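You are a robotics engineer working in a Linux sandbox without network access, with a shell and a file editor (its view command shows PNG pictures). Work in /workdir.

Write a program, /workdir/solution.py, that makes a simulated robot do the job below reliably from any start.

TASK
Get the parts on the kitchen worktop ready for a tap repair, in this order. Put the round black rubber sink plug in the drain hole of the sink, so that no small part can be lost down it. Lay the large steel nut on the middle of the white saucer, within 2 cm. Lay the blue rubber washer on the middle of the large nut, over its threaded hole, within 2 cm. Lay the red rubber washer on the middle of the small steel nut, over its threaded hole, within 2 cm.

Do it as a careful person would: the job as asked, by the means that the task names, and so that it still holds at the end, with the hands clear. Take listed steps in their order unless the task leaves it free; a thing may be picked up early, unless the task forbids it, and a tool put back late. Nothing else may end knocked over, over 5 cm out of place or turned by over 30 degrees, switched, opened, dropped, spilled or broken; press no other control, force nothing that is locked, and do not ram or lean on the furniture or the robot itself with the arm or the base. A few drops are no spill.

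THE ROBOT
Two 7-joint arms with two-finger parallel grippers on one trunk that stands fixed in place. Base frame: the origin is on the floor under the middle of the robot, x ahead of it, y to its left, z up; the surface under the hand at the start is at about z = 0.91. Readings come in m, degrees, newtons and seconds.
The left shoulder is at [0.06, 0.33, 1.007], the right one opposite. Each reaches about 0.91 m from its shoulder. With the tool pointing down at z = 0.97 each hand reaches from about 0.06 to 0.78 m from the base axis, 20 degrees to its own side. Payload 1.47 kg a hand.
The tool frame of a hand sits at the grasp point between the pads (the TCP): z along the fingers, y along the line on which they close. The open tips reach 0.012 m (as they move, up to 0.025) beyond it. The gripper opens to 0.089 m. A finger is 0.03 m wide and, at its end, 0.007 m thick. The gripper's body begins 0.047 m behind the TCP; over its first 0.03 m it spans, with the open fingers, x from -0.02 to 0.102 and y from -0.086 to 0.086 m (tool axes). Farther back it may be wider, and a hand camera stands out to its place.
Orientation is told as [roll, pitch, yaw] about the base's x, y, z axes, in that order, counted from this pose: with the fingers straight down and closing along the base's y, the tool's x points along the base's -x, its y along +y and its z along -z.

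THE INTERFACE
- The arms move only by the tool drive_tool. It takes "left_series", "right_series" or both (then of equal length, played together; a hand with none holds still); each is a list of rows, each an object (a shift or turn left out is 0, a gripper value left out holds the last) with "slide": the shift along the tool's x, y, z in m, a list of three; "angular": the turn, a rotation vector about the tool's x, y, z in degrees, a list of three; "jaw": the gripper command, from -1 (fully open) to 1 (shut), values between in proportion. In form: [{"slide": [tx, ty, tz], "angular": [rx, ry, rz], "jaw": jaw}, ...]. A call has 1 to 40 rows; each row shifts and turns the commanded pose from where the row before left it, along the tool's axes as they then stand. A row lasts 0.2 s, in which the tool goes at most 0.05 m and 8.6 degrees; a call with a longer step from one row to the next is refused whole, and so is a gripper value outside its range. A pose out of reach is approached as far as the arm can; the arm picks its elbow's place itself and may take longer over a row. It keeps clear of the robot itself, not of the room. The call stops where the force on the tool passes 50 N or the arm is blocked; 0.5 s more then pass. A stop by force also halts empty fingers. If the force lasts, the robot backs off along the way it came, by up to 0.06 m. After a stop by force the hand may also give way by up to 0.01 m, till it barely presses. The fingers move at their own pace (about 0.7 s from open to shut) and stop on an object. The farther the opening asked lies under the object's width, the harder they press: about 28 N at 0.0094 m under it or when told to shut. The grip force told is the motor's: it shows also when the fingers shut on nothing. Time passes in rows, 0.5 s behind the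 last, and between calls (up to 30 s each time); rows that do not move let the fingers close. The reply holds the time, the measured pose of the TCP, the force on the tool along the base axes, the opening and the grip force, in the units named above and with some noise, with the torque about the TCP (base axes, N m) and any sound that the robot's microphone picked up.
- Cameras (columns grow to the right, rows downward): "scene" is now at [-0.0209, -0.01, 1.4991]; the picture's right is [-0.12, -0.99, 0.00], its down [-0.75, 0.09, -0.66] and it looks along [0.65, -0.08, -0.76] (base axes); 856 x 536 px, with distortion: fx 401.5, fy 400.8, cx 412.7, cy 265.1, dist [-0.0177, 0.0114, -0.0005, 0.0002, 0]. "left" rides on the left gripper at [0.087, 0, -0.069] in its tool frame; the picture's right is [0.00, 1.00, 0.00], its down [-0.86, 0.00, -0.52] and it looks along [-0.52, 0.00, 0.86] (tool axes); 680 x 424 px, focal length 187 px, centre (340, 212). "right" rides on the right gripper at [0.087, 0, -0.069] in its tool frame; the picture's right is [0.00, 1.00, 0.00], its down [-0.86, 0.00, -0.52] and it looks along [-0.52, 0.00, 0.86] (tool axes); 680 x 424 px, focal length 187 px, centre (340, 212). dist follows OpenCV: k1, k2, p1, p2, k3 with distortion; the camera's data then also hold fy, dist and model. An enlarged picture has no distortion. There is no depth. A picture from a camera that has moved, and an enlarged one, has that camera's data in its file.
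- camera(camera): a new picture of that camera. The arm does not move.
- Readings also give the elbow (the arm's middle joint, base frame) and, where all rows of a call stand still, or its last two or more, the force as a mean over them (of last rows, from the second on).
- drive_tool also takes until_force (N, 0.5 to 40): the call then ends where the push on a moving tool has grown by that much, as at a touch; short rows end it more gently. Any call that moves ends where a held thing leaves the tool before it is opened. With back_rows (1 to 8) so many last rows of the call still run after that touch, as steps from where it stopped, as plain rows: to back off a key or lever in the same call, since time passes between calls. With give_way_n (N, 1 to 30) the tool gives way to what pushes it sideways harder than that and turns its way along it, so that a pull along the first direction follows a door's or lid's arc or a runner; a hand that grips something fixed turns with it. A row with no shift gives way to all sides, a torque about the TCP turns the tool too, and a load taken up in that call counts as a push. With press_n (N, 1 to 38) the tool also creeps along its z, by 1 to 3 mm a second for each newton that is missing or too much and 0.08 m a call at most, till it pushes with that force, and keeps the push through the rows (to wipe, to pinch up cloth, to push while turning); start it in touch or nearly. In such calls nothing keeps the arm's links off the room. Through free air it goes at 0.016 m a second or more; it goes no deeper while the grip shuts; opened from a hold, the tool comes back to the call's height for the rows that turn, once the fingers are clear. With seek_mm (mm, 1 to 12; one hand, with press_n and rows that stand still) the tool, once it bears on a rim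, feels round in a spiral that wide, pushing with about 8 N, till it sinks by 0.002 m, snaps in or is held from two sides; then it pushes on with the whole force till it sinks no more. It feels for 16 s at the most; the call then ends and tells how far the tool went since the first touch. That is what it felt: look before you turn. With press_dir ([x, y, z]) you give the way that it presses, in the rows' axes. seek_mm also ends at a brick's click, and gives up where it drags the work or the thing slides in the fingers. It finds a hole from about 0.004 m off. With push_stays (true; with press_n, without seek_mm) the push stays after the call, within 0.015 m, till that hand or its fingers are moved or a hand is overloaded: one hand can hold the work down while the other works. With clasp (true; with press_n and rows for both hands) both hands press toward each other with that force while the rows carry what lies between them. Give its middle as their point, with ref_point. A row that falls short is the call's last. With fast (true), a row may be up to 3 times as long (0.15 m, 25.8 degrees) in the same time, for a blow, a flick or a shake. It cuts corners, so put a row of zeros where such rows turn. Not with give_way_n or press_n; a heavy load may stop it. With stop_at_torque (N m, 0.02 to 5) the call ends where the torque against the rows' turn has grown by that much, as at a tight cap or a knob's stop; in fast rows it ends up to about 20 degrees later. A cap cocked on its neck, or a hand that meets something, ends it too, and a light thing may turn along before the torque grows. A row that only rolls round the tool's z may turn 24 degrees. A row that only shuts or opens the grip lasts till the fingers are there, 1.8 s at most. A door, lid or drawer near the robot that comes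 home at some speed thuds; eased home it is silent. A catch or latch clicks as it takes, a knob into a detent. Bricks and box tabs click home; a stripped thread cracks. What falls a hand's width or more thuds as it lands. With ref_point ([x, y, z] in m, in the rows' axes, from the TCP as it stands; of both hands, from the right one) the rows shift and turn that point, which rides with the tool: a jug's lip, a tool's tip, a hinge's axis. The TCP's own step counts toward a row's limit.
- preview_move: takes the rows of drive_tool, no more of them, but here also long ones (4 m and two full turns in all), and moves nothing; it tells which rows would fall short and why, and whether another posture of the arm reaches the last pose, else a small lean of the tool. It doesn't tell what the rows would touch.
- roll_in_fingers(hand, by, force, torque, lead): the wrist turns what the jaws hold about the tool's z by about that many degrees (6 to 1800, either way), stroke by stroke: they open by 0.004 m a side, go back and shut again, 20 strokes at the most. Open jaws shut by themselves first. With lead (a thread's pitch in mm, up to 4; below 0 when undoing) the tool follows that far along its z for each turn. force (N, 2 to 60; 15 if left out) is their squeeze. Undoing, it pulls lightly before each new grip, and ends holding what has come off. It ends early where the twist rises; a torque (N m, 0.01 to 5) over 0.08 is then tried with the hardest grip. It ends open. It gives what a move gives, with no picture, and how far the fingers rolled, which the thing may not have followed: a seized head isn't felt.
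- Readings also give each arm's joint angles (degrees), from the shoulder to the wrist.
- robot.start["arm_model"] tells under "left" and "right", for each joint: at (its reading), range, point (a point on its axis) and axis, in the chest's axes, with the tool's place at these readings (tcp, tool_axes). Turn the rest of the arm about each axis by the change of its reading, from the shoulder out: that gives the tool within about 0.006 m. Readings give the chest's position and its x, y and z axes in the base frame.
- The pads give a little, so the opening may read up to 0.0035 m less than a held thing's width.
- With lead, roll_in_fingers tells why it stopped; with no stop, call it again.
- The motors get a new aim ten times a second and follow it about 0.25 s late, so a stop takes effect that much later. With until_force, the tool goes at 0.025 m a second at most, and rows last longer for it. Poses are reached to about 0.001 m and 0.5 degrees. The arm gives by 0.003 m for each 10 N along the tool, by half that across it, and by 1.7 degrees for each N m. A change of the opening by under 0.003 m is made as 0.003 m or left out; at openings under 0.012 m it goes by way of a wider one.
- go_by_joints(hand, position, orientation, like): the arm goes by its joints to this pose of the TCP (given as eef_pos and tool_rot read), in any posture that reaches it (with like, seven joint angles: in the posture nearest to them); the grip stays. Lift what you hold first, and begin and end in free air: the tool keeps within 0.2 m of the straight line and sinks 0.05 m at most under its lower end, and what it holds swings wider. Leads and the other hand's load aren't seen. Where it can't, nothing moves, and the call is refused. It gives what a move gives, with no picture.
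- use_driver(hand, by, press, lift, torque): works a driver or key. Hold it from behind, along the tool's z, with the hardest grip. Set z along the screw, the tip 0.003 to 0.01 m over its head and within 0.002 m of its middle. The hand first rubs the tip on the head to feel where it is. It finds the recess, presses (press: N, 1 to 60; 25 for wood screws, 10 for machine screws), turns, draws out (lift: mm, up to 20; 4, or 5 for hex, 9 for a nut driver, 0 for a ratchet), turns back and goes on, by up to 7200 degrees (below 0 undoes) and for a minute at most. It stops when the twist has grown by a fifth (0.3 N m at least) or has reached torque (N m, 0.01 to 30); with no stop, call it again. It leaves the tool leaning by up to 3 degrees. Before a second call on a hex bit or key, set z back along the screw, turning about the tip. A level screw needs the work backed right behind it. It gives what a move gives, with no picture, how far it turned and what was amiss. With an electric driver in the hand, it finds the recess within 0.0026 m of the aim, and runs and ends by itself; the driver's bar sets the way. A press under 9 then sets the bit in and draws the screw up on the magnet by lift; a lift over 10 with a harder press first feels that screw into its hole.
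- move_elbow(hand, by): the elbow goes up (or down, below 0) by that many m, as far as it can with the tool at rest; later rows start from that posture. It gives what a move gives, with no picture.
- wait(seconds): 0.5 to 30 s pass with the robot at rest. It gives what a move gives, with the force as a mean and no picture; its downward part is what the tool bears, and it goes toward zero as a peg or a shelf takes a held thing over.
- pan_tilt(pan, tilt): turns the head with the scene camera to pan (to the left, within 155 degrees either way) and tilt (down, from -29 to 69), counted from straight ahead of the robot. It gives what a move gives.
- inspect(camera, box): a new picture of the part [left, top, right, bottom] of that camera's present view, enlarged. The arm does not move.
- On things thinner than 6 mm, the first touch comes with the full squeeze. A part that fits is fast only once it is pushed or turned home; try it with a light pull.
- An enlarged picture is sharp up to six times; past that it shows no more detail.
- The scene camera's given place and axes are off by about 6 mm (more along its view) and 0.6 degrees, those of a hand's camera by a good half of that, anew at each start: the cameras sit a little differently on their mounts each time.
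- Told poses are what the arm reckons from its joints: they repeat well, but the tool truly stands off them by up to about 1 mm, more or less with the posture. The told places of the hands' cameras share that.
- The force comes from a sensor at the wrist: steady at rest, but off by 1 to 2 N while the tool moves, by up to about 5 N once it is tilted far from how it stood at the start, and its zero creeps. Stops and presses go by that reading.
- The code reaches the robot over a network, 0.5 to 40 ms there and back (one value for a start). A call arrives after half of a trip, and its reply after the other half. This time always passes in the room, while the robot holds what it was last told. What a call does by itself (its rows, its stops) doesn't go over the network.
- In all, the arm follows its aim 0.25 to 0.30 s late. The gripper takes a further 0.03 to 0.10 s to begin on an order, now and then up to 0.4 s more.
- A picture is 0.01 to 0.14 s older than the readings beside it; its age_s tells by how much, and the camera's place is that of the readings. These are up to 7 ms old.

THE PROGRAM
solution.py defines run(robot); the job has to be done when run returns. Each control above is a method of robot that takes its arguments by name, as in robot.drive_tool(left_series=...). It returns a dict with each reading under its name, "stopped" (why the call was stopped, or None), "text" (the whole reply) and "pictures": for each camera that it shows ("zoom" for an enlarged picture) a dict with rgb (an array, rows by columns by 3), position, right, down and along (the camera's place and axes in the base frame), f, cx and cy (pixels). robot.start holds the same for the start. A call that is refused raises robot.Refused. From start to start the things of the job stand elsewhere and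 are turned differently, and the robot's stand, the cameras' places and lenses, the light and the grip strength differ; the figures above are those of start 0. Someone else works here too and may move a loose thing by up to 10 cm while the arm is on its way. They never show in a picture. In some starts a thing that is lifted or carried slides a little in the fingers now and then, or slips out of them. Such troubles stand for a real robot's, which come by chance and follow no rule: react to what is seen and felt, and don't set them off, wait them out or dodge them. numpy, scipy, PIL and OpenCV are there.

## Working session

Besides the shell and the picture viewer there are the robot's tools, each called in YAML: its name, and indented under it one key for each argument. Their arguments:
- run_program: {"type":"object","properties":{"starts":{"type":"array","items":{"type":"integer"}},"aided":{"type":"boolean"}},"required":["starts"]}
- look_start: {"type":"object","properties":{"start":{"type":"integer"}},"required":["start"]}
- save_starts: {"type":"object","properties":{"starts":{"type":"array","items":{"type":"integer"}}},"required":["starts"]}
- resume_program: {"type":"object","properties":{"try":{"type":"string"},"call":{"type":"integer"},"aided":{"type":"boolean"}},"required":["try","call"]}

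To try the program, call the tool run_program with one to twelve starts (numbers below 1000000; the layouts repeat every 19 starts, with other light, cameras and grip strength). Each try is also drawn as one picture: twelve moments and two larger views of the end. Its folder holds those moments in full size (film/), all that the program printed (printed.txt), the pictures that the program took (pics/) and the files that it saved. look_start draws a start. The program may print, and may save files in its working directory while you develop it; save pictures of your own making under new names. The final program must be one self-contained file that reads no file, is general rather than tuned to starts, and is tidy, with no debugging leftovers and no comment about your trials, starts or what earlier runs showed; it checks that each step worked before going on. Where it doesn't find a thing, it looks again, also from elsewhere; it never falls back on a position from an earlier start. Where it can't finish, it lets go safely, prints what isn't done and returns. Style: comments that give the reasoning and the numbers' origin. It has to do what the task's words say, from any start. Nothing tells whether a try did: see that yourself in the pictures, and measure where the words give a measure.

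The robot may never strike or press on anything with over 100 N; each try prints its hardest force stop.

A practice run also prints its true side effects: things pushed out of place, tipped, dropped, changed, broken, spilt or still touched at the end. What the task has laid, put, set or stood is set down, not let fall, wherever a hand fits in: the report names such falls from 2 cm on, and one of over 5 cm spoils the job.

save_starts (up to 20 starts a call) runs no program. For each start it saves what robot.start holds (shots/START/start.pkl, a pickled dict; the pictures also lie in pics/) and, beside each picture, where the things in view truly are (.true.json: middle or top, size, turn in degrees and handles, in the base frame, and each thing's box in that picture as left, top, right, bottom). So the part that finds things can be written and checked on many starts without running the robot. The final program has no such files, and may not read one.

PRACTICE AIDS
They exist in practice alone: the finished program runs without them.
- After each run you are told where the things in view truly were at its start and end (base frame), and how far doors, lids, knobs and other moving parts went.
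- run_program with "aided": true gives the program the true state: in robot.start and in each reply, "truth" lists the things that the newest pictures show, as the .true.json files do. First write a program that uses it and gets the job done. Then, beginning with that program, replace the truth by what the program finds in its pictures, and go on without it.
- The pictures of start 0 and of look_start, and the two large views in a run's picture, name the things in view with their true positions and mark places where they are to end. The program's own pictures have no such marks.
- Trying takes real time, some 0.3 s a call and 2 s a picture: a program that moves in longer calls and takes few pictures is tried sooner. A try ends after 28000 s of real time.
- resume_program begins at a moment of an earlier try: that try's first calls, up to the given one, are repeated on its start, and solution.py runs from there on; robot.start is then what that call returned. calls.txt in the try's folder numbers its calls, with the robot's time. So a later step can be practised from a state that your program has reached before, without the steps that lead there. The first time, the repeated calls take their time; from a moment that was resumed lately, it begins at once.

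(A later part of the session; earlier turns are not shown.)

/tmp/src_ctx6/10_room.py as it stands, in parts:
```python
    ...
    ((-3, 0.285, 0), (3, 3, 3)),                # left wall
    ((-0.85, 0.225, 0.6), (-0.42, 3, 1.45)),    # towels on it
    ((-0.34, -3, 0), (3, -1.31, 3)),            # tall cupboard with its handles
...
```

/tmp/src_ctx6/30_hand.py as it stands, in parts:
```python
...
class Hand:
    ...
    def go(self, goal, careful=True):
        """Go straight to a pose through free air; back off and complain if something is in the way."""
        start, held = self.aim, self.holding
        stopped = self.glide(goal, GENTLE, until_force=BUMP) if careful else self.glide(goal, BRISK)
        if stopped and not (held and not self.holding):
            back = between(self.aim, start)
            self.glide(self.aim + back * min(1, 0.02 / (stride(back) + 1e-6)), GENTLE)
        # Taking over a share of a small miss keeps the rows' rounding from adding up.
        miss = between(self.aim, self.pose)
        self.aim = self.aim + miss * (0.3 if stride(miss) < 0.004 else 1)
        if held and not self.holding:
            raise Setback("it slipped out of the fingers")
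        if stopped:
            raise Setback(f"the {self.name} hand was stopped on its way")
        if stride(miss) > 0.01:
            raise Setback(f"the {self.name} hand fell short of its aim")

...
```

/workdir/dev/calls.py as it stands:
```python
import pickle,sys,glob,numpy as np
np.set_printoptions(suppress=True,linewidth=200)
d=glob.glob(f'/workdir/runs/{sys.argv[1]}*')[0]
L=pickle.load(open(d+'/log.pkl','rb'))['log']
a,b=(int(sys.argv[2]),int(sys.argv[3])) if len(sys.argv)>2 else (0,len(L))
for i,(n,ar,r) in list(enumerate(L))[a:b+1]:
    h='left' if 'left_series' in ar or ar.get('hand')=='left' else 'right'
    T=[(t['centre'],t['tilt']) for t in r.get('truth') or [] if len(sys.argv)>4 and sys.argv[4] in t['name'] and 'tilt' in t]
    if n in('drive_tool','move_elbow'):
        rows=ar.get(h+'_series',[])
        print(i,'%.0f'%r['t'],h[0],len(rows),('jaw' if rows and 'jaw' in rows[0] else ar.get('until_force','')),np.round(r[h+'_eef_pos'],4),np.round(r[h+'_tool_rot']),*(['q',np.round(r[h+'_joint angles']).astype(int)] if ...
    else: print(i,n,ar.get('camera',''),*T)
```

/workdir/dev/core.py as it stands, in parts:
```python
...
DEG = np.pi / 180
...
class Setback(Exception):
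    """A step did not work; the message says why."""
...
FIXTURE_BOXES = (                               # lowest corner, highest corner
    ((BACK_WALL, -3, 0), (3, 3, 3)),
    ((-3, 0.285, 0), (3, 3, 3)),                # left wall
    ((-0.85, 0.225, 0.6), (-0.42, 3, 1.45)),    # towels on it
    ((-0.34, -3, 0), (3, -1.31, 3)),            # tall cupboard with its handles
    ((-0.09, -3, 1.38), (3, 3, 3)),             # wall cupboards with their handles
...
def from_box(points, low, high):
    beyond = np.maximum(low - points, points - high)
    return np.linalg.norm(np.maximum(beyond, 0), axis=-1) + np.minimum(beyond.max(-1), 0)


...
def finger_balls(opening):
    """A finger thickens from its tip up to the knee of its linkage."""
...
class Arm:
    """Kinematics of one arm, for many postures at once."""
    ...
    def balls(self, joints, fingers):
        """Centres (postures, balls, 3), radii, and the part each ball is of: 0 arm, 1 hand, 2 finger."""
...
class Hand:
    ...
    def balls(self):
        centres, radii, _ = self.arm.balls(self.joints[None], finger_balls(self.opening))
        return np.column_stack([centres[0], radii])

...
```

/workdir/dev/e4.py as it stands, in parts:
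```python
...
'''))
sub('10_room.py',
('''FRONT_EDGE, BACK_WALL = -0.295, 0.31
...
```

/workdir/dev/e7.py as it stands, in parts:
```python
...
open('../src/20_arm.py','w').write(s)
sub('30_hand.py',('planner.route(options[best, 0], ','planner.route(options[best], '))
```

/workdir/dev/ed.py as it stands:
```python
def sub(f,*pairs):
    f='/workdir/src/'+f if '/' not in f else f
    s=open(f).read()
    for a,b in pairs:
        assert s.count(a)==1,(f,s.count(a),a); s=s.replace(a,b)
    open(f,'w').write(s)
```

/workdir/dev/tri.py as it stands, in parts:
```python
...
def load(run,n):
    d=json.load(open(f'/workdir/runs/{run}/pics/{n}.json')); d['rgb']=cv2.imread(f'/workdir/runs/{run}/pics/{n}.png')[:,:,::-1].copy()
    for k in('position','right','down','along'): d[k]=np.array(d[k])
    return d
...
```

```bash
cd /workdir; sed -n 255,298p src/60_job.py; cat src/50_vision.py
```

```text
            # A grasp that does not fit at the seat costs a stop on the way and a second grasp.
            cost = np.where(later >= 1.5 * LEAST_ROOM, 0.4 * (AMPLE_ROOM - later), 0.012)
            cost += np.abs(stances[:, 1:]) @ (grasp.tilt_cost, 0.02, 0.003)
            hover = approaches(kind, thing, stances)[:, 0]
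            eyes = hover[:, :3] + tool_axes(hover) @ CAMERA_IN_TOOL
            cost += 0.03 * (1 - self.kitchen.share_in_sight(eyes, thing.foot)) + 0.004 * hand.parked
            # A look from under 50 degrees tells poorly how far off the thing lies.
            steep = (eyes - thing.foot)[:, 2] / np.linalg.norm(eyes - thing.foot, axis=1)
            cost += 0.03 * np.maximum(np.sin(50 * DEG) - steep, 0) + 0.06 * self.held_up(kind, stances)
            for foot, heading in self.missed:
                if np.linalg.norm(foot - thing.foot) < 0.01:
                    cost += 0.01 * np.cos(stances[:, 0] - heading) ** 8
            # The less room there is, the more it alone counts.
            return room, (self.ease(hand, thing.foot, stances) - cost) * np.maximum(room / AMPLE_ROOM, 0.2)

        stances = squared(kind, thing, all_stances(HEADINGS, grasp.tilts, grasp.rolls, grasp.shares))
        stances = np.unique(stances.round(6), axis=0)
        room, liking = judge(stances)
        # In a tight place the room is in a narrow range, which is sought round the best stances so far.
        limits = [(end(grasp.tilts) * DEG, end(grasp.rolls) * DEG, end(-0.6, 0.6)) for end in (min, max)]
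        for spread in (1, 0.6, 0.3) if kind is PLUG and room.max() > -0.03 else ():
            best = stances[np.argsort(room + liking)[-10:]].repeat(20, axis=0)
            more = RANDOM.normal(best, spread * np.array([0.15, 0.1, 0.1, 0.5]))
            more[:, 1:] = np.clip(more[:, 1:], *limits)
            stances = np.vstack([stances, more])
            room, liking = np.hstack([(room, liking), judge(more)])
        return stances, merit(room, liking, TIGHT_ROOM)

    def hover_over(self, kind, seat):
        """Bring open fingers over a thing, till two looks in a row agree; return the hand and its stance."""
        for _ in range(4):
            thing = self.find(kind)
            hand, stances, merits = max(((hand, *self.grasps(hand, kind, seat)) for hand in self.hands),
                                        key=lambda choice: choice[2].max())
            hand.other.park()
            hand.set_opening(kind.grasp.opening)
            try:
                stance = stances[[hand.travel(approaches(kind, thing, stances), merits)]]
            except NoWay:
                # Seen from afar, it may be 0.02 off, and so seem to lie in a tighter place than it does.
                hand.park()
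                self.look_closely(self.go_and_see(thing.foot), kind)
                continue
            least = min(LEAST_ROOM, self.rate(hand.planner(), kind, thing, stance)[0] - 0.001)
# --------------------------------------------------------------------------------------------------
# Seeing. Steel mirrors its surroundings and the worktop glares, so brightness says little. Things
# are found by their outlines instead: by how well the edges in a picture run along them.
# --------------------------------------------------------------------------------------------------

COLOURS = {             # the rubber's own ratios are about 2; a camera's colour cast stays under 1.2
    "red": lambda r, g, b: r > 1.5 * np.maximum(g, b),
    "blue": lambda r, g, b: b > 1.5 * r,
    "green": lambda r, g, b: g > 1.3 * np.maximum(r, b),
    "black": lambda r, g, b: np.max([r, g, b], 0) < 110,
    "white": lambda r, g, b: np.min([r, g, b], 0) > 100,
    "steel": lambda r, g, b: (r < 1.5 * g) & (b < 1.5 * r),
}
FINGER_EDGES = np.array([                       # in the tool's axes, from the middle of the pad's end
    [(0.015, 0.0025, 0), (0.015, 0.0065, 0)], [(0.015, 0.007, -0.001), (0.015, 0.007, -0.016)],     # blade
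    [(0.014, 0, -0.001), (-0.014, 0, -0.001)], [(-0.014, 0, -0.001), (-0.014, 0, -0.036)],          # pad
    [(0.01, 0.0085, -0.012), (0.01, 0.0125, -0.012)], [(0.01, 0.013, -0.013), (0.01, 0.013, -0.03)],  # rib
])


def project(picture, points):
    """Columns and rows at which a picture shows points; far outside it for those behind the camera."""
    offset = points - np.array(picture["position"])
    depth = np.maximum(offset @ picture["along"], 1e-6)
    x, y = (np.clip(offset @ picture[axis] / depth, -9, 9) for axis in ("right", "down"))
    k1, k2, p1, p2, k3 = picture.get("dist", np.zeros(5))
    r2 = np.minimum(x * x + y * y, 2)
    radial = 1 + r2 * (k1 + r2 * (k2 + r2 * k3))
    x, y = (x * radial + 2 * p1 * x * y + p2 * (r2 + 2 * x * x),
            y * radial + 2 * p2 * x * y + p1 * (r2 + 2 * y * y))
    return picture["cx"] + picture["f"] * x, picture["cy"] + picture.get("fy", picture["f"]) * y


def edge_field(image, seen=True):
    """Edges as complex numbers: twice the angle of the colour gradient, so that light on dark
    equals dark on light, and a length that nears 1 where the gradient stands out of the grain."""
    image = cv2.GaussianBlur(np.sqrt(image.astype(np.float32) + 4), (0, 0), 0.8)
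    gradient = cv2.Sobel(image, -1, 1, 0) + 1j * cv2.Sobel(image, -1, 0, 1)
    energy = (np.abs(gradient) ** 2).sum(2)
    seen = np.broadcast_to(seen, energy.shape)
    grain = 6 * np.median(energy[seen]) if seen.any() else 0
    # Weighing against the strongest edge close by keeps the ridge of a strong edge narrow.
    scale = 0.8 * energy + 0.2 * cv2.dilate(energy, np.ones((5, 5))) + grain + 0.1
    return seen * (gradient ** 2).sum(2) / scale


def camera_error(picture, position, axes, opening):
    """How far a hand's camera sits from its told place, in the tool's axes, and how well that fits.

    The fingers are in every picture at a known place, so the camera is shifted till their edges
    lie on the edges seen. What its tilt adds is nearly the same for a thing just past the fingers.
    """
    lines = FINGER_EDGES + (0, opening / 2, tip_length(opening))
    starts, ends = np.vstack([lines, lines * (1, -1, 1)]).swapaxes(0, 1)
    points = position + np.linspace(starts, ends, 11)[1:-1] @ axes.T
    u, v = project(picture, points)
    across = -np.exp(2j * np.arctan2(v[-1] - v[0], u[-1] - u[0]))
    sharp = edge_field(picture["rgb"])
    error = np.zeros(3)
    for step, count, blur in ((0.0007, 12, 2), (0.00015, 8, 0)):
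        steps = np.arange(-count, count + 1) * step
        errors = error + np.stack(np.meshgrid(steps, steps, steps), -1).reshape(-1, 3)
        u, v = project(picture, points - (errors @ axes.T)[:, None, None])
        edges = ndimage.map_coordinates(ndimage.gaussian_filter(sharp, blur), (v, u), order=1)
        fits = (edges / across).real.mean((1, 2))
        error = errors[fits.argmax()]
    return error, fits.max()


class Plan:
    """A picture laid flat on a square in the room: rows run along the x of its axes, columns along y."""

    def __init__(self, picture, middle, reach, cell, axes=np.eye(3)):
        self.cell, self.count = cell, int(np.ceil(reach / cell))
        steps = np.arange(-self.count, self.count + 1) * cell
        points = middle + np.stack(np.meshgrid(steps, steps, indexing="ij"), -1) @ axes.T[:2]
        u, v = project(picture, points)
        image = picture["rgb"]
        pixels = cell * picture["f"] / np.linalg.norm(middle - picture["position"])
        if pixels > 1.3:
            image = cv2.GaussianBlur(image, (0, 0), 0.4 * pixels)
        self.image = cv2.remap(image.astype(np.float32), u.astype(np.float32), v.astype(np.float32),
                               cv2.INTER_LINEAR, borderMode=cv2.BORDER_REPLICATE)
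        self.seen = (u > 3) & (u < image.shape[1] - 4) & (v > 3) & (v < image.shape[0] - 4)
        self.edges = edge_field(self.image, self.seen)

    def fit(self, corners):
        """For every cell, the share of a polygon (corners in x, y), put there, that edges bear out."""
        sides = np.roll(corners, -1, 0) - corners
        lengths = np.linalg.norm(sides, axis=1)
        count = int(2 * lengths.max() / self.cell) + 1
        half = int(np.abs(corners).max() / self.cell) + 2
        cells = half + (corners + (np.arange(count)[:, None, None] + 0.5) / count * sides) / self.cell
        across = -np.exp(2j * np.arctan2(*sides.T)) * lengths / lengths.sum() / count
        stencil, low = np.zeros((2 * half + 1, 2 * half + 1), complex), np.floor(cells).astype(int)
        for near in np.ndindex(2, 2):
            np.add.at(stencil, tuple((low + near).T), (across * np.abs(1 - (cells - low) - near).prod(2)).T)
        return sum(cv2.filter2D(part(self.edges).astype(np.float32), -1, part(stencil),
                                borderType=cv2.BORDER_CONSTANT) for part in (np.real, np.imag))

    def peaks(self, scores, reach):
        """Yield the cells of the best scores within reach of the middle, and their exact offsets from it."""
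        offsets = np.abs(np.arange(-self.count, self.count + 1)) * self.cell
        rest = np.where(np.maximum.outer(offsets, offsets) <= reach, scores, -np.inf)
        while rest.max() > -np.inf:
            row, column = np.unravel_index(rest.argmax(), rest.shape)
            around = scores[row - 1:row + 2, column - 1:column + 2]
            fraction = np.array(ndimage.center_of_mass(np.maximum(around - around.mean(), 1e-9))) - 1
            yield (row, column), np.append((fraction + (row, column) - self.count) * self.cell, 0)
            rest[max(row - 6, 0):row + 7, max(column - 6, 0):column + 7] = -np.inf


def polygon(distance, sides=0, turn=0.0):
    """Corners round the origin, with the sides at this distance; without sides, a circle."""
    sides = sides or 40
    angles = turn + (np.arange(sides) + 0.5) * 2 * np.pi / sides
    return distance / np.cos(np.pi / sides) * np.column_stack([np.cos(angles), np.sin(angles)])


def matches(picture, kind, guess, reach, cell, turns, sizes):
    """Yield the places round a guess where a picture has the outlines of a thing, the best fit first."""
    cell = max(cell, 0.7 * np.linalg.norm(guess.foot - picture["position"]) / picture["f"])
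    distances, heights = np.transpose(kind.outlines)
    axes, side = guess.axes, reach + 1.2 * kind.radius + 4 * cell
    plans = [Plan(picture, guess.foot + height * axes[:, 2], side, cell, axes) for height in heights]
    shapes = [(turn, size) for turn in (turns if kind.sides else [0]) for size in sizes]
    # A long outline is less often matched by chance than a short one, so it weighs more.
    fits = np.array([np.average([plan.fit(polygon(size * distance, kind.sides, turn))
                                 for plan, distance in zip(plans, distances)], 0, np.sqrt(distances))
                     for turn, size in shapes])
    for (row, column), offset in plans[0].peaks(fits.max(0), reach):
        best = fits[:, row, column].argmax()
        yield Sighting(guess.foot + axes @ offset, *shapes[best], fits[best, row, column], guess.lean)


def colour_share(picture, kind, sighting):
    """How much of the ring just inside the outer outline has the colour of the thing."""
    distance, height = kind.outlines[0]
    ring = np.insert(polygon(0.75 * distance), 2, height, axis=1) @ sighting.axes.T
    u, v = project(picture, sighting.foot + ring)
    image = np.moveaxis(cv2.blur(picture["rgb"], (2, 2)), 2, 0)
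    colours = (ndimage.map_coordinates(channel, (v, u), float, order=0, mode="nearest") for channel in image)
    return COLOURS[kind.colour](*colours).mean()


def leans_round(kind, lean, step, count):
    """A grid of leans round this one, as far as the thing can have them."""
    steps = step * np.arange(-count, count + 1)
    leans = lean + np.array([(x, y, 0) for x in steps for y in steps])
    tilts = np.linalg.norm(leans, axis=1) / DEG
    return leans[(tilts >= kind.leans[0]) & (tilts <= kind.leans[1])]


def spot(picture, kind, around, reach, settle=lambda guess: guess, doubt=None, leeway=0.04):
    """The sighting of a thing within reach of a point and about level with it, or None.

    settle moves a guess to the height at which it would rest. If the thing may lean, doubt tells
    how unlikely a lean is, since a ring looks alike at two of them. The thing may look larger or
    smaller by the leeway, as its distance is not exactly known.
    """
    def sizes(step):
        return 1 + step * np.arange(-int(leeway / step), int(leeway / step) + 1)

    def worth(sighting):
        return sighting.fit - (doubt(sighting) if doubt else 0)

    def best_lean(guess, step, count, reach, turns):
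        return max((next(matches(picture, kind, settle(replace(guess, lean=lean)), reach, rough, turns, [1]))
                    for lean in leans_round(kind, guess.lean, step, count)), key=worth)

    rough, all_turns, near_turns = kind.radius / 16, np.arange(0, 60, 10) * DEG, np.arange(-6, 7, 3) * DEG
    guesses = islice(matches(picture, kind, Sighting(around), reach, rough, all_turns, sizes(0.05)), 10)
    guesses = [guess for guess in guesses if guess.fit > kind.least_fit / (3 if doubt else 2)
               and colour_share(picture, kind, guess) > 0.2]
    sightings = []
    for guess in guesses[:3]:
        if doubt:
            guess = best_lean(guess, 15 * DEG, 3, 0.6 * kind.radius, all_turns)
            guess = best_lean(guess, 5 * DEG, 2, 0.3 * kind.radius, guess.turn + near_turns[::2])
        sighting = next(matches(picture, kind, settle(guess), kind.radius / 7, kind.radius / 40,
                                guess.turn + near_turns, sizes(0.013)))
        if worth(sighting) > kind.least_fit and colour_share(picture, kind, sighting) > 0.5:
            sightings.append(sighting)
    return max(sightings, key=worth, default=None)


def spot_sink(pictures, around, reach):
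    """By what factor the best place for the drain fits better than the next, and its x and y."""
    plan, *others = (Plan(picture, np.append(around, SHEET_Z), reach + 0.8, 0.006) for picture in pictures)
    plan.edges += sum(other.edges for other in others)
    sides = [side for x0, x1, y0, y1 in (WORKTOP, SHEET, BASIN) for side in
             np.array([(x0, y0), (x1, y0), (x1, y1), (x0, y1)])[[(0, 1), (1, 2), (2, 3), (3, 0)], :]]
    # With the root, a glimpse of every side counts for more than a full view of a few.
    fits = sum(np.sqrt(np.maximum(plan.fit(side), 0)) for side in sides)
    (best, offset), (second, _) = islice(plan.peaks(fits, reach), 2)
    return fits[best] / fits[second], tuple(around + offset[:2])
```

```bash
cd /workdir/dev; python3 calls.py 030_start251 78 110 "trap washer" | cut -c1-230
```

```text
78 150 l 1 2.5 [0.5271 0.0968 0.9342] [  0.  -0. 150.] w 0.038 G 0.3 F [-0.6  0.2  1. ]  the force on the tool changed by as much as 
79 151 l 1 jaw [0.5271 0.0968 0.9346] [  0.  -0. 150.] w 0.0346 G 14.1 F [-0.1 -0.1  0.5] 
80 152 l 1 10 [0.5265 0.0971 0.9438] [  0.  -0. 150.] w 0.0346 G 13.3 F [-0.5  0.  -0.2] 
81 154 l 4 10 [0.5275 0.0968 0.9777] [  0.  -0. 150.] w 0.0346 G 13.9 F [-0.5  0.1 -0.4] 
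82 156 l 8  [ 0.5087 -0.0997  0.9931] [ -0.  -0. 138.] w 0.0285 G 0.1 F [-0.4  0.1 -0.3] 
83 inspect left
84 159 l 25  [ 0.4995 -0.0804  0.9933] [ -0.  -0. 139.] w 0.0315 G 0.0 F [-0.5  0.1 -0.4]  the held thing left the tool
85 160 l 2  [ 0.507  -0.098   0.9923] [ -0.  -0. 138.] w 0.0315 G 0.1 F [-0.3  0.   0. ] 
86 166 l 25  [0.2216 0.5214 1.0216] [ -0.   0. 180.] w 0.0315 G 0.1 F [-0.2  0.3 -0.2] 
87 168 l 0  [0.2225 0.5205 1.0218] [ -0.  -0. 180.] w 0.0315 G 0.1 F [-0.1  0.2  0.2] 
88 169 r 1 jaw [ 0.2204 -0.5202  1.0218] [   0.   -0. -180.] w 0.0475 G 0.1 F [0.1 0.2 0.1] 
89 174 r 25  [ 0.5157 -0.1072  0.9844] [ -0.  18. -45.] w 0.0475 G 0.1 F [ 0.3  0.2 -0.1] 
90 inspect right
91 inspect right
92 182 r 20  [ 0.4847 -0.0768  0.9866] [ 18.  34. 175.] w 0.0475 G 0.1 F [-0.1 -0.2  0.2] 
93 183 r 1  [ 0.4838 -0.0765  0.9869] [ 19.  35. 171.] w 0.0475 G 0.0 F [-0.3 -0.6  0.3] 
94 inspect right
95 inspect right
96 187 r 3  [ 0.4961 -0.0843  0.9858] [  8.  27. 152.] w 0.0475 G 0.0 F [-0.3 -0.3  0.4] 
97 inspect right
98 inspect right
99 190 r 2 10 [ 0.496  -0.0903  0.9852] [  3.  25. 151.] w 0.0475 G 0.2 F [-0.2 -0.1  0. ] 
100 inspect right
101 194 r 4 10 [ 0.5084 -0.0995  0.956 ] [  3.  25. 151.] w 0.0475 G 0.1 F [-0.2  0.   0.2] 
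102 196 r 5 2.5 [ 0.5086 -0.0993  0.9475] [  3.  25. 151.] w 0.0475 G 0.1 F [-0.4 -0.7  1.1]  the force on the tool changed by as much as 
103 196 r 1 jaw [ 0.5085 -0.0992  0.9474] [  3.  25. 151.] w 0.0388 G 0.1 F [-0.2  0.1 -0.2] 
104 197 r 2 2.5 [ 0.5088 -0.0991  0.9444] [  3.  25. 151.] w 0.0388 G 0.1 F [ 0.1 -0.6 -0.1] 
105 198 r 1 jaw [ 0.5079 -0.0984  0.9445] [  3.  25. 151.] w 0.0357 G 16.2 F [ 0.5 -0.3  2.7] 
106 199 r 2 10 [ 0.5078 -0.0991  0.9557] [  4.  25. 151.] w 0.0357 G 15.9 F [ 0.  -0.5  0. ] 
107 201 r 4 10 [ 0.4956 -0.0892  0.9852] [  4.  25. 151.] w 0.0357 G 16.0 F [ 0.  -0.2  0.1] 
108 203 r 6  [ 0.5124 -0.1158  0.9936] [  -0.    0. -174.] w 0.0357 G 15.8 F [ 0.3  0.2 -0.2] 
109 inspect right
110 inspect right
```

```bash
cd /workdir/dev; python3 calls.py 030_start251 132 182 "hose washer" | cut -c1-230
```

```text
132 234 r 4 10 [0.26   0.0229 0.9771] [   0.    0. -135.] w 0.0232 G 13.8 F [ 0.7  0.5 -0.3] 
133 236 r 8  [ 0.2728 -0.1857  0.984 ] [   0.   -0. -144.] w 0.0232 G 13.7 F [-0.1  0.5 -0.3] 
134 inspect right
135 inspect right
136 inspect right
137 238 r 3 10 [ 0.2809 -0.177   0.9787] [  -0.   -0. -144.] w 0.0194 G 0.1 F [ 0.2  0.2 -0.2]  the held thing left the tool
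138 inspect right
139 inspect scene
140 241 r 1 jaw [ 0.2808 -0.1771  0.9786] [  -0.   -0. -144.] w 0.0372 G 0.0 F [ 0.4  0.1 -0.3] 
141 242 r 4  [ 0.2536 -0.1876  0.9778] [   2.    9. -165.] w 0.0372 G 0.1 F [ 0.2  0.2 -0.3] 
142 inspect right
143 inspect right
144 248 r 5  [ 0.2615 -0.2993  1.0003] [   1.    2. -170.] w 0.0372 G 0.1 F [0.2 0.2 0. ] 
145 249 r 4  [ 0.251  -0.4037  1.0042] [  -0.   -0. -175.] w 0.0372 G 0.0 F [-0.2  0.4 -0.2] 
146 251 r 5  [ 0.2205 -0.5202  1.0205] [   0.   -0. -180.] w 0.0372 G 0.1 F [0.6 0.7 0.2] 
147 252 r 0  [ 0.2208 -0.5199  1.0207] [   0.   -0. -180.] w 0.0372 G 0.0 F [-0.1  0.2  0.3] 
148 253 l 1 jaw [0.2224 0.5206 1.0219] [ -0.   0. 180.] w 0.0369 G 0.1 F [ 0.  -0.2  0. ] 
149 266 l 1  [0.2224 0.5206 1.0219] [ -0.   0. 180.] w 0.0369 G 0.1 F [-0.1 -0.2  0. ] 
150 267 l 0  [0.2218 0.5203 1.0214] [ -0.   0. 180.] w 0.0369 G 0.1 F [-0.1 -0.1  0.3] 
151 271 r 14  [ 0.251  -0.1975  1.1449] [   0.   -0. -140.] w 0.0372 G 0.1 F [ 0.   0.5 -0.3] 
152 inspect right
153 275 r 8  [ 0.2469 -0.1823  0.9788] [   1.   17. -165.] w 0.0372 G 0.0 F [0.6 0.3 0.2] 
154 inspect right
155 inspect right
156 278 r 1 10 [ 0.2492 -0.1828  0.9788] [   1.   17. -165.] w 0.0372 G 0.1 F [ 0.4 -0.1  0.3] 
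157 inspect right
158 282 r 4 10 [ 0.2591 -0.1801  0.9467] [   1.   17. -165.] w 0.0372 G 0.0 F [0.5 0.1 0.2] 
159 284 r 5 2.5 [ 0.2591 -0.18    0.9378] [   0.   17. -165.] w 0.0372 G 0.1 F [ 0.4 -0.3  1.1]  the force on the tool changed by as much as 
160 285 r 1 jaw [ 0.259  -0.1797  0.9383] [   0.   17. -165.] w 0.0277 G 0.7 F [0.3 1.4 1.7] 
161 286 r 1 2.5 [ 0.2588 -0.1798  0.9385] [   0.   17. -165.] w 0.0274 G 0.1 F [ 0.3 -0.4  1.1]  the force on the tool changed by as much as 
162 287 r 1 jaw [ 0.2588 -0.1798  0.9386] [   0.   17. -165.] w 0.0194 G 0.0 F [0.1 0.3 0.5] 
163 288 r 1 jaw [ 0.2598 -0.1799  0.9385] [   0.   17. -165.] w 0.0372 G 0.1 F [0.3 0.1 0.2] 
164 289 r 1 10 [ 0.2594 -0.1806  0.9479] [   0.   17. -165.] w 0.0372 G 0.1 F [0.3 0.5 0.2] 
165 291 r 4 10 [ 0.2489 -0.1824  0.9783] [   1.   17. -165.] w 0.0372 G 0.1 F [0.3 0.3 0.1] 
166 292 r 1  [ 0.2487 -0.1824  0.9785] [   1.   17. -165.] w 0.0372 G 0.1 F [0.5 0.3 0. ] 
167 inspect right
168 inspect right
169 296 r 7 10 [ 0.2639 -0.1953  0.9806] [ -13.    6. -163.] w 0.0372 G 0.0 F [ 0.3  0.7 -0.5] 
170 inspect right
171 300 r 4 10 [ 0.2644 -0.1867  0.9489] [ -12.    6. -163.] w 0.0372 G 0.0 F [0.6 0.9 0.4] 
172 302 r 5 2.5 [ 0.2642 -0.1861  0.9402] [ -12.    6. -163.] w 0.0372 G 0.0 F [0.5 0.5 0.6]  the force on the tool changed by as much as 
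173 303 r 1 jaw [ 0.2641 -0.1861  0.9401] [ -12.    6. -163.] w 0.0274 G 0.0 F [0.5 0.5 0.3] 
174 304 r 2 2.5 [ 0.2643 -0.1861  0.9398] [ -12.    6. -163.] w 0.0274 G 0.0 F [0.3 0.4 0.3]  the force on the tool changed by as much as 
175 305 r 1 jaw [ 0.2642 -0.1861  0.9398] [ -12.    6. -163.] w 0.0239 G 13.8 F [0.2 0.6 0.1] 
176 306 r 1 10 [ 0.2645 -0.186   0.9487] [ -12.    6. -163.] w 0.0239 G 14.0 F [0.5 0.4 0.2] 
177 308 r 4 10 [ 0.263  -0.1946  0.9806] [ -12.    6. -163.] w 0.0239 G 13.5 F [0.3 0.3 0. ] 
178 309 r 5  [ 0.2808 -0.1739  0.985 ] [   0.  -24. -150.] w 0.0239 G 13.2 F [-0.3  0.6  0. ] 
179 inspect right
180 inspect right
181 inspect right
182 312 r 2 10 [ 0.2903 -0.168   0.9721] [   0.  -24. -150.] w 0.0239 G 13.6 F [-0.4  0.6  0.1] 
```

View /workdir/runs/030_start249/film.png

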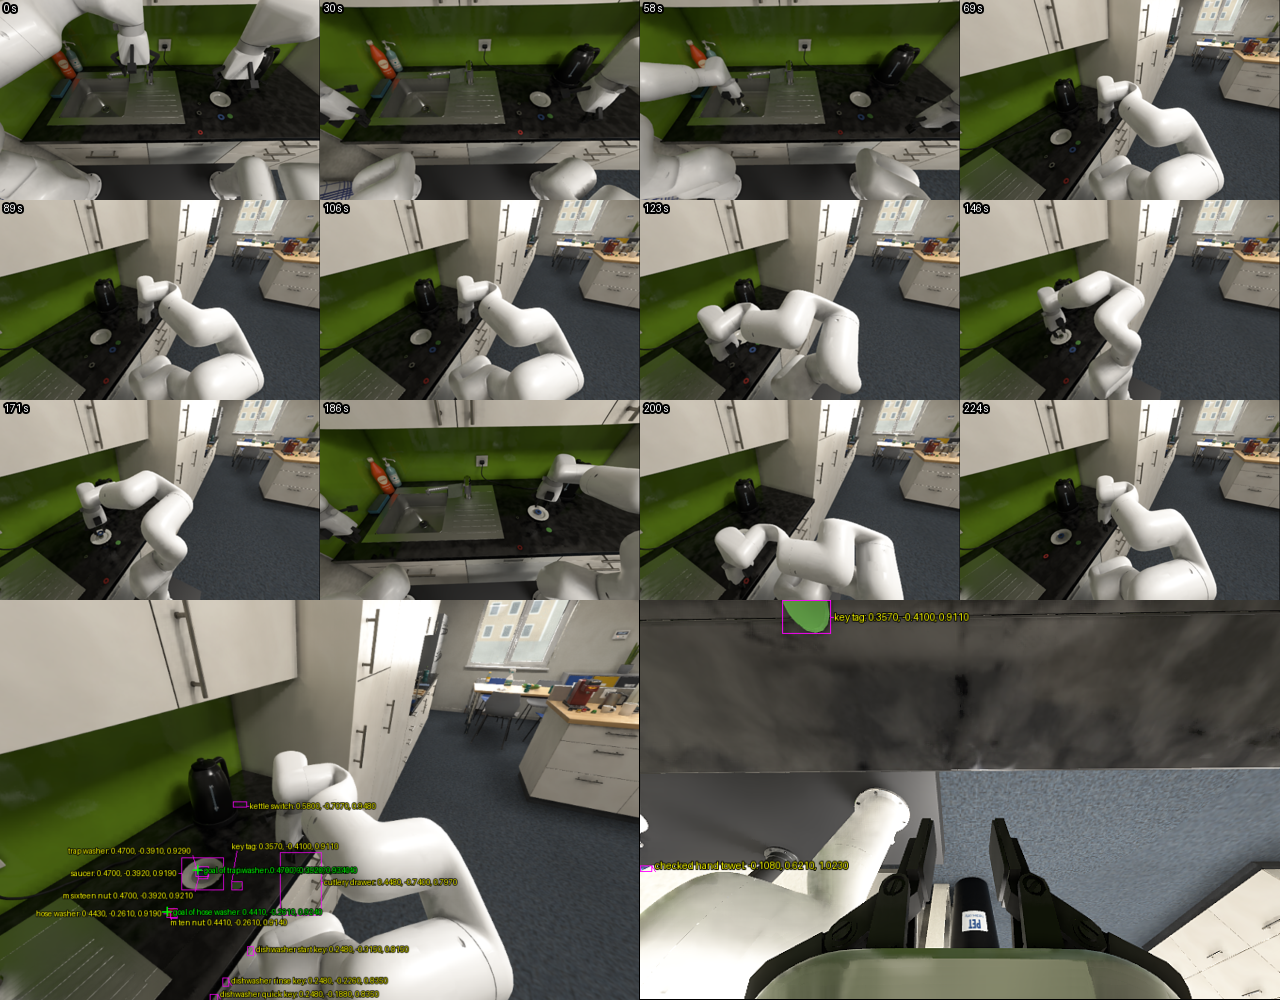

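```bash
cd /workdir/dev; cat data.py | head -50; cat log.py; ls ../runs/030_start247/film; cat ../runs/030_start247/verb.txt; cat ../runs/030_start247/printed.txt
```

```text
import sys,glob,pickle,json,os; sys.path.insert(0,'/workdir/dev')
import numpy as np,cv2,core
from core import *
np.set_printoptions(suppress=True,linewidth=200,precision=4)
NAMES={'sink plug':'sink plug','tipped plug':'sink plug','large nut':'m sixteen nut','small nut':'m ten nut','blue washer':'trap washer','red washer':'hose washer','saucer':'saucer','key tag':'key tag','drain':'sink outlet'}
KINDS={k.name:k for k in (*LOOSE,DRAIN,TIPPED_PLUG)}
def pictures(pattern):
    for d in sorted(glob.glob(f'/workdir/runs/{pattern}*')):
        if not os.path.exists(d+'/log.pkl'): continue
        L=pickle.load(open(d+'/log.pkl','rb')); files=[f for f in sorted(glob.glob(d+'/pics/*.png')) if '/000_' not in f]
        st={};T={};n=0;asked={'left':.089,'right':.089}
        for i,(name,args,r) in enumerate(L['log']):
            st.update(r)
            for h in HANDS:
                for row in args.get(h+'_series',[]):
                    if 'jaw' in row: asked[h]=(1-row['jaw'])/2*.089
            for t in r.get('truth') or []: T[t['name']]=t
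            if i==0: continue
            for c,p in (r.get('pictures') or {}).items():
                p=dict(p); f=files[n]; n+=1
                p['rgb']=cv2.imread(f)[:,:,::-1].copy(); p['file']=f; p['id']=d.split('/')[-1][:3]+d.split('start')[-1].rjust(4,'_')+'/'+f.split('/')[-1][:3]; p['run']=d
                p['cam']=cam=args.get('camera','scene'); p['T']=dict(T); p['queries']=[q for q in L['queries'] if q[0]==i]
                for k in('position','right','down','along'): p[k]=np.array(p[k],float)
                if cam in HANDS:
                    p['tcp']=np.array(st[cam+'_eef_pos']); p['axes']=Rotation.from_euler('xyz',st[cam+'_tool_rot'],degrees=True).as_matrix()@TOOL_AT_REST; p['w']=st[cam+'_width']; p['holding']=p['w']>asked[cam]+.0015
                yield p
def foot(p,kind,T='truth'):
    t=p[T].get(NAMES[kind.name])
    if t is None: return None
    if kind is DRAIN: return np.array(t['top'])
    return np.array([*t['centre'][:2],t['foot_top_z'][0]])
def calibrated(pattern):
    C=pickle.load(open('/workdir/dev/cal.pkl','rb'))
    for p in pictures(pattern):
        if (p['id'][:7],p['cam']) in C: p['position']=p['position']+p['axes']@C[p['id'][:7],p['cam']]
        yield p
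def poly(r,sides,turn=0):
    n=sides or 32; a=turn+(np.arange(n+1)+.5)*2*np.pi/n
    return r/(np.cos(np.pi/n) if sides else 1)*np.column_stack([np.cos(a),np.sin(a)])
def kitchen(xy):
    k=Kitchen(); k.origin[:2]=xy; return k
import pickle as _pickle, time as _time
class _Logged:
    def __init__(s, robot):
        s._r = robot; s.start = robot.start; s.Refused = robot.Refused; s.log = []; s.T = {}; s.note('start', {}, robot.start)
    def note(s, name, args, reply):
        for t in reply.get('truth') or []: s.T[t['name']] = t
        for p in (reply.get('pictures') or {}).values():
            p['truth'] = {t['name']: t for t in reply.get('truth') or []}; p['call'] = len(s.log)
        s.log.append((name, args, {k: ({c: {a: b for a, b in p.items() if a != 'rgb'} for c, p in v.items()} if k == 'pictures' and v else v) for k, v in reply.items()}))
    def __getattr__(s, name):
        def call(**args):
            reply = getattr(s._r, name)(**args); s.note(name, args, reply); return reply
        return call
_run = run
QUERIES = []
def run(robot):
    r = _Logged(robot); t = _time.time()
    try: _run(r)
    finally:
        _pickle.dump({'log': r.log, 'queries': QUERIES}, open('log.pkl', 'wb')); print('cpu', round(_time.process_time()), 'wall', round(_time.time() - t))
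00_0s.png
01_31s.png
02_59s.png
03_71s.png
04_94s.png
05_106s.png
06_125s.png
07_147s.png
08_152s.png
09_165s.png
10_194s.png
11_220s.png
  #6 l [-0.298  0.071  1.1  ] [0. 0. 0.] m 0.038
  #10 r [-0.298 -0.809  1.02 ] [0. 0. 0.] m 0.041
  #12 l [-0.049  0.     0.915] [0. 0. 0.] m 0.067
  #19 l [-0.002 -0.288  0.987] [-84.  34.  25.] m 0.023
  #31 l [-0.022  0.013  0.847] [-30.  34.  -0.] m 0.034
  #52 l [-0.245  0.146  1.02 ] [0. 0. 0.] m 0.038
  #55 r [-0.253 -0.599  0.98 ] [20.  0. -0.] m 0.031
  #66 r [-0.026 -0.704  0.985] [ 0.  0. -0.] m 0.038
  #68 r [-0.009 -0.696  0.985] [-6.  0. -0.] m 0.038
  #99 r [-0.179 -0.65   1.058] [0. 0. 0.] m 0.083
  #102 r [-0.237 -0.776  0.976] [-45.   0.  -0.] m 0.038
  #114 r [-0.008 -0.691  0.993] [-18.   0.  -0.] m 0.038
  #126 r [-0.147 -0.852  0.976] [-30.   0.  -0.] m 0.038
  #138 r [-0.227 -0.634  0.984] [-12.   0.  -0.] m 0.038
  #140 r [-0.212 -0.637  0.984] [-6.  0. -0.] m 0.038
  #151 r [-0.305 -0.814  1.02 ] [0. 0. 0.] m 0.041
The sink plug is on the drain, 0.003 m from its middle.
The large nut is on the saucer, 0.000 m from its middle.
The blue washer is on the large nut, 0.001 m from its middle.
The red washer is on the small nut, 0.001 m from its middle.
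cpu 37 wall 300
```

View /workdir/runs/030_start247/film.png

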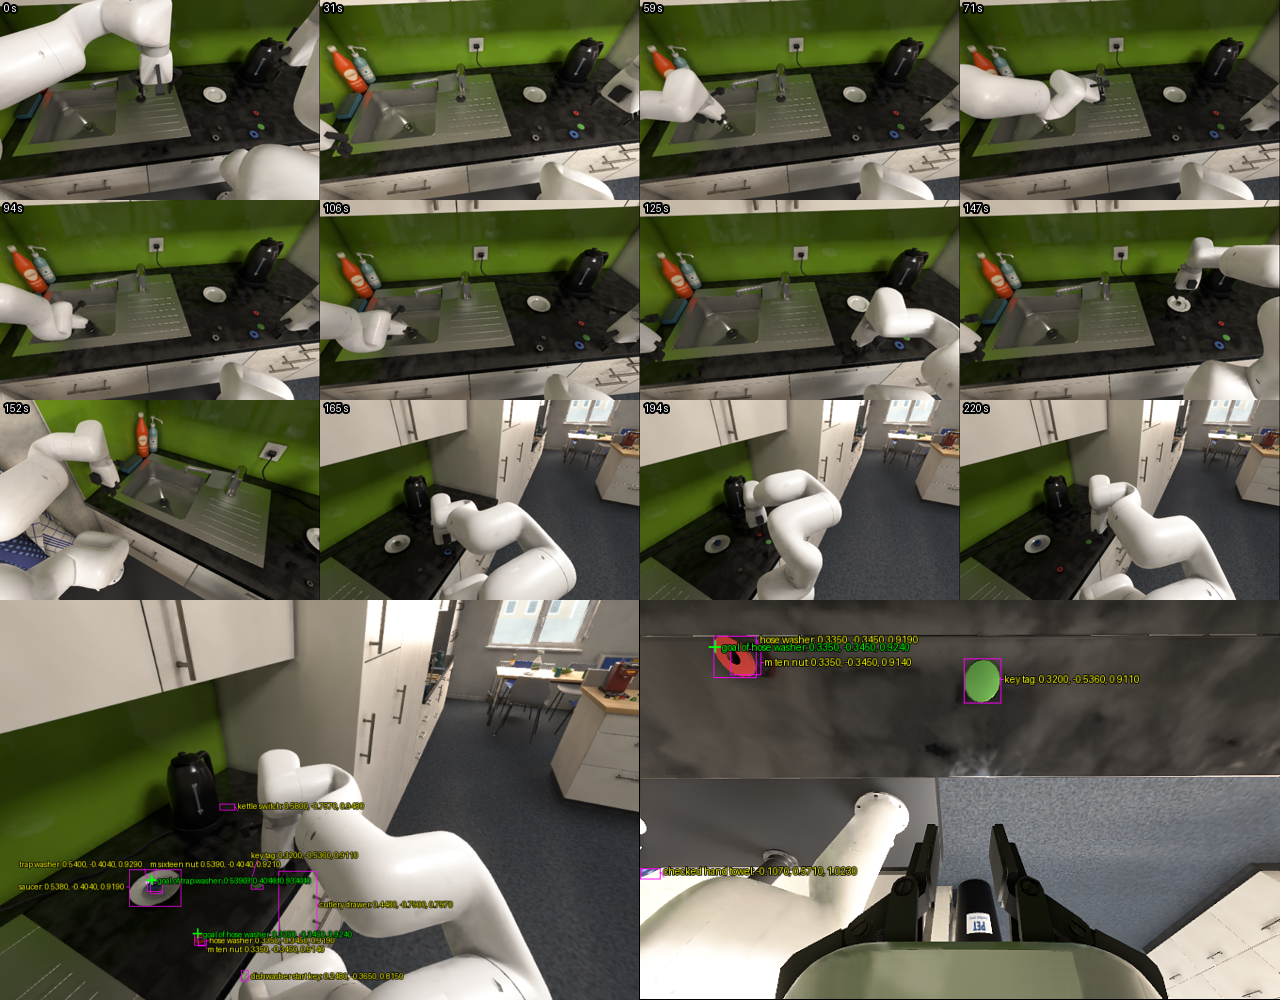

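```bash
cd /workdir/dev; cat > /tmp/towel.py <<'E'
import sys; sys.path.insert(0,'/workdir/dev')
import pickle,numpy as np,glob
from core import *
np.set_printoptions(suppress=True,precision=3,linewidth=200)
for d in sorted(glob.glob('/workdir/runs/030_*')):
    L=pickle.load(open(d+'/log.pkl','rb'))['log']; st=dict(L[0][2])
    arm=Arm(st['arm_model']['left'],st['chest position'],1)
    q=[];idx=[]
    for i,(n,a,r) in enumerate(L):
        if 'left_joint angles' in r: q.append(np.array(r['left_joint angles'])*DEG); idx.append(i)
    q=np.array(q); qq=np.vstack([np.linspace(a,b,10) for a,b in zip(q,q[1:])])
    c,r,p=arm.balls(qq,finger_balls(.05))
    lay=int(d.split('start')[-1])%19
    import json
    T=json.load(open(glob.glob(f'/workdir/shots/{lay}/pics/*scene*.true.json')[0]))
    T=T if isinstance(T,list) else T['things']
    o=[t for t in T if t['name']=='sink outlet']
    if not o: print(d,'no drain'); continue
    o=np.array([*o[0]['top'][:2],0])
    dist=from_box(c-o,*map(np.array,FIXTURE_BOXES[2]))-r
    k=np.unravel_index(dist.argmin(),dist.shape)
    print(d[-3:],o,'min',round(dist.min(),3),'call',idx[k[0]//10+1],c[k]-o,r[k[1]],'start',round(dist[0].min(),3))
E
python3 /tmp/towel.py; grep -l towel ../shots/0/pics/*.true.json; python3 - <<'E'
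import json,glob
for f in glob.glob('/workdir/shots/*/pics/*.true.json'):
    T=json.load(open(f)); T=T if isinstance(T,list) else T['things']
    for t in T:
        if 'towel' in t['name'] and int(f.split('/')[3])%19 in (0,): print(f,t)
E
```

```text
246 [0.525 0.945 0.   ] min 0.362 call 76 [-0.152 -0.074  1.058] 0.04 start 0.669
247 [0.525 0.295 0.   ] min 0.017 call 4 [-0.573  0.156  1.266] 0.052 start 0.144
248 [0.525 0.345 0.   ] min 0.057 call 62 [-0.365  0.145  1.275] 0.04 start 0.182
249 [0.525 0.345 0.   ] min 0.066 call 64 [-0.337  0.159  1.267] 0.04 start 0.149
250 [0.525 0.345 0.   ] min 0.051 call 3 [-0.575  0.122  1.257] 0.052 start 0.169
251 [0.525 0.645 0.   ] min 0.266 call 37 [-0.307 -0.07   1.218] 0.05 start 0.315
252 [0.525 0.345 0.   ] min 0.045 call 50 [-0.368  0.158  1.276] 0.04 start 0.193
253 [0.525 0.345 0.   ] min 0.049 call 42 [-0.366  0.154  1.275] 0.04 start 0.162
254 [0.575 0.295 0.   ] min 0.067 call 11 [-0.63   0.106  1.281] 0.052 start 0.118
255 [0.525 0.345 0.   ] min 0.064 call 64 [-0.339  0.16   1.266] 0.04 start 0.187
256 [0.525 0.295 0.   ] min 0.045 call 59 [-0.387  0.134  1.286] 0.052 start 0.136
258 [0.575 0.295 0.   ] min 0.034 call 87 [-0.382  0.147  1.258] 0.052 start 0.13
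../shots/0/pics/000_left.true.json
../shots/0/pics/000_right.true.json
../shots/0/pics/000_scene.true.json
/workdir/shots/19/pics/000_scene.true.json {'name': 'tea towel', 'centre': [0.021, 0.565, 1.019], 'corners': [[-0.007, 0.596, 1.1], [-0.036, 0.522, 0.903], [0.046, 0.483, 1.228], [0.1, 0.563, 0.67]], 'top_z': 1.408, 'own_corners': [[0.029, 0.598, 0.643], [0.017, 0.54, 0.647], [-0.019, 0.55, 1.242], [0.023, 0.599, 1.228]], 'lies_open': 0.04}
/workdir/shots/19/pics/000_right.true.json {'name': 'tea towel', 'centre': [0.021, 0.565, 1.019], 'corners': [[-0.007, 0.596, 1.1], [-0.036, 0.522, 0.903], [0.046, 0.483, 1.228], [0.1, 0.563, 0.67]], 'top_z': 1.408, 'own_corners': [[0.029, 0.598, 0.643], [0.017, 0.54, 0.647], [-0.019, 0.55, 1.242], [0.023, 0.599, 1.228]], 'lies_open': 0.04}
/workdir/shots/19/pics/000_left.true.json {'name': 'tea towel', 'centre': [0.021, 0.565, 1.019], 'corners': [[-0.007, 0.596, 1.1], [-0.036, 0.522, 0.903], [0.046, 0.483, 1.228], [0.1, 0.563, 0.67]], 'top_z': 1.408, 'own_corners': [[0.029, 0.598, 0.643], [0.017, 0.54, 0.647], [-0.019, 0.55, 1.242], [0.023, 0.599, 1.228]], 'lies_open': 0.04, 'box': [411, 0, 427, 9]}
/workdir/shots/0/pics/000_scene.true.json {'name': 'tea towel', 'centre': [0.021, 0.565, 1.019], 'corners': [[-0.007, 0.596, 1.1], [-0.036, 0.522, 0.903], [0.046, 0.483, 1.228], [0.1, 0.563, 0.67]], 'top_z': 1.408, 'own_corners': [[0.029, 0.598, 0.643], [0.017, 0.54, 0.647], [-0.019, 0.55, 1.242], [0.023, 0.599, 1.228]], 'lies_open': 0.04}
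/workdir/shots/0/pics/000_right.true.json {'name': 'tea towel', 'centre': [0.021, 0.565, 1.019], 'corners': [[-0.007, 0.596, 1.1], [-0.036, 0.522, 0.903], [0.046, 0.483, 1.228], [0.1, 0.563, 0.67]], 'top_z': 1.408, 'own_corners': [[0.029, 0.598, 0.643], [0.017, 0.54, 0.647], [-0.019, 0.55, 1.242], [0.023, 0.599, 1.228]], 'lies_open': 0.04}
/workdir/shots/0/pics/000_left.true.json {'name': 'tea towel', 'centre': [0.021, 0.565, 1.019], 'corners': [[-0.007, 0.596, 1.1], [-0.036, 0.522, 0.903], [0.046, 0.483, 1.228], [0.1, 0.563, 0.67]], 'top_z': 1.408, 'own_corners': [[0.029, 0.598, 0.643], [0.017, 0.54, 0.647], [-0.019, 0.55, 1.242], [0.023, 0.599, 1.228]], 'lies_open': 0.04, 'box': [408, 0, 429, 13]}
/workdir/shots/38/pics/000_scene.true.json {'name': 'tea towel', 'centre': [0.021, 0.565, 1.019], 'corners': [[-0.007, 0.596, 1.1], [-0.036, 0.522, 0.903], [0.046, 0.483, 1.228], [0.1, 0.563, 0.67]], 'top_z': 1.408, 'own_corners': [[0.029, 0.598, 0.643], [0.017, 0.54, 0.647], [-0.019, 0.55, 1.242], [0.023, 0.599, 1.228]], 'lies_open': 0.04}
/workdir/shots/38/pics/000_right.true.json {'name': 'tea towel', 'centre': [0.021, 0.565, 1.019], 'corners': [[-0.007, 0.596, 1.1], [-0.036, 0.522, 0.903], [0.046, 0.483, 1.228], [0.1, 0.563, 0.67]], 'top_z': 1.408, 'own_corners': [[0.029, 0.598, 0.643], [0.017, 0.54, 0.647], [-0.019, 0.55, 1.242], [0.023, 0.599, 1.228]], 'lies_open': 0.04}
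/workdir/shots/38/pics/000_left.true.json {'name': 'tea towel', 'centre': [0.021, 0.565, 1.019], 'corners': [[-0.007, 0.596, 1.1], [-0.036, 0.522, 0.903], [0.046, 0.483, 1.228], [0.1, 0.563, 0.67]], 'top_z': 1.408, 'own_corners': [[0.029, 0.598, 0.643], [0.017, 0.54, 0.647], [-0.019, 0.55, 1.242], [0.023, 0.599, 1.228]], 'lies_open': 0.04, 'box': [414, 0, 430, 10]}
```

```bash
cd /workdir/dev; export OMP_NUM_THREADS=1; python3 - <<'E'
from ed import sub
sub('10_room.py',("((-0.85, 0.225, 0.6), (-0.42, 3, 1.45)),    # towels on it","((-0.85, 0.21, 0.6), (-0.42, 3, 1.45)),     # towels on it"))
sub('30_hand.py',('''raise Setback(f"the {self.name} hand was stopped on its way")''','''raise Setback(f"the {self.name} hand was stopped on its way ({stopped})")'''))
E
python3 build.py; (timeout 560 python3 mock.py 0 1 2 3 4 5 6 7 8 9 > /tmp/m1.txt 2>&1 &  timeout 560 python3 mock.py 10 11 12 13 14 15 16 17 18 > /tmp/m2.txt 2>&1; wait); cut -c1-200 /tmp/m1.txt /tmp/m2.txt | grep -v "is on the"
```

```text
== start 0 plug [ 0.039 -0.305  0.145]
   calls 83 pics 34 robot t 137 cpu 6 min room 0.0305 (14, 'left', 1, array([ 0.024, -0.252,  1.057]))
== start 1 plug [ 0.077 -0.473  0.145]
   calls 85 pics 44 robot t 141 cpu 6 min room 0.0255 (19, 'left', 1, array([-0.017, -0.311,  1.107]))
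== start 2 plug [ 0.189 -0.249  0.145]
   calls 87 pics 43 robot t 145 cpu 6 min room 0.0286 (13, 'left', 2, array([ 0.092, -0.238,  1.077]))
== start 3 plug [-0.005 -0.294  0.145]
   calls 81 pics 32 robot t 144 cpu 5 min room 0.0326 (19, 'left', 1, array([-0.04 , -0.108,  1.015]))
== start 4 plug [ 0.182 -0.391  0.145]
   calls 102 pics 30 robot t 185 cpu 9 min room 0.026 (22, 'left', 1, array([-0.005, -0.334,  1.117]))
== start 5 plug [ 0.168 -0.427  0.145]
   calls 85 pics 32 robot t 155 cpu 7 min room 0.0149 (19, 'left', 1, array([ 0.028, -0.315,  1.12 ]))
== start 6 plug [ 0.037 -0.261  0.145]
   calls 81 pics 29 robot t 139 cpu 6 min room 0.0235 (14, 'left', 1, array([ 0.01 , -0.214,  1.032]))
== start 7 plug [ 0.155 -0.446  0.145]
   calls 81 pics 28 robot t 148 cpu 6 min room 0.0219 (18, 'left', 2, array([ 0.002, -0.354,  1.049]))
== start 8 plug [ 0.208 -0.274  0.145]
   calls 87 pics 48 robot t 164 cpu 7 min room 0.0117 (13, 'left', 2, array([ 0.075, -0.231,  1.062]))
== start 9 plug [ 0.034 -0.463  0.145]
   calls 85 pics 49 robot t 139 cpu 6 min room 0.0214 (18, 'left', 1, array([-0.011, -0.353,  1.085]))
== start 10 plug [ 0.131 -0.428  0.145]
   calls 81 pics 32 robot t 141 cpu 6 min room 0.0234 (18, 'left', 1, array([ 0.021, -0.355,  1.115]))
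== start 11 plug [ 0.205 -0.341  0.145]
   calls 102 pics 44 robot t 208 cpu 7 min room 0.0087 (17, 'right', 2, array([ 0.212, -0.412,  0.971]))
== start 12 plug [ 0.21  -0.24   0.145]
   calls 87 pics 43 robot t 152 cpu 7 min room 0.0289 (25, 'left', 1, array([ 0.081, -0.046,  1.044]))
== start 13 plug [ 0.187 -0.252  0.145]
   calls 85 pics 42 robot t 158 cpu 6 min room 0.015 (13, 'left', 2, array([ 0.07 , -0.229,  1.064]))
== start 14 plug [-0.014 -0.439  0.145]
   calls 83 pics 29 robot t 150 cpu 6 min room 0.0253 (20, 'left', 1, array([-0.009, -0.053,  1.017]))
== start 15 plug [ 0.122 -0.469  0.145]
   calls 83 pics 44 robot t 152 cpu 6 min room 0.0279 (19, 'left', 1, array([-0.01 , -0.317,  1.119]))
== start 16 plug [ 0.039 -0.255  0.145]
   calls 83 pics 31 robot t 154 cpu 6 min room 0.0228 (13, 'left', 2, array([ 0.037, -0.238,  0.949]))
== start 17 plug [ 0.054 -0.37   0.145]
   calls 83 pics 31 robot t 160 cpu 6 min room 0.0166 (19, 'left', 1, array([ 0.008, -0.092,  1.099]))
== start 18 plug [ 0.186 -0.305  0.145]
   calls 99 pics 34 robot t 191 cpu 8 min room 0.0082 (14, 'left', 2, array([ 0.166, -0.34 ,  1.065]))
```

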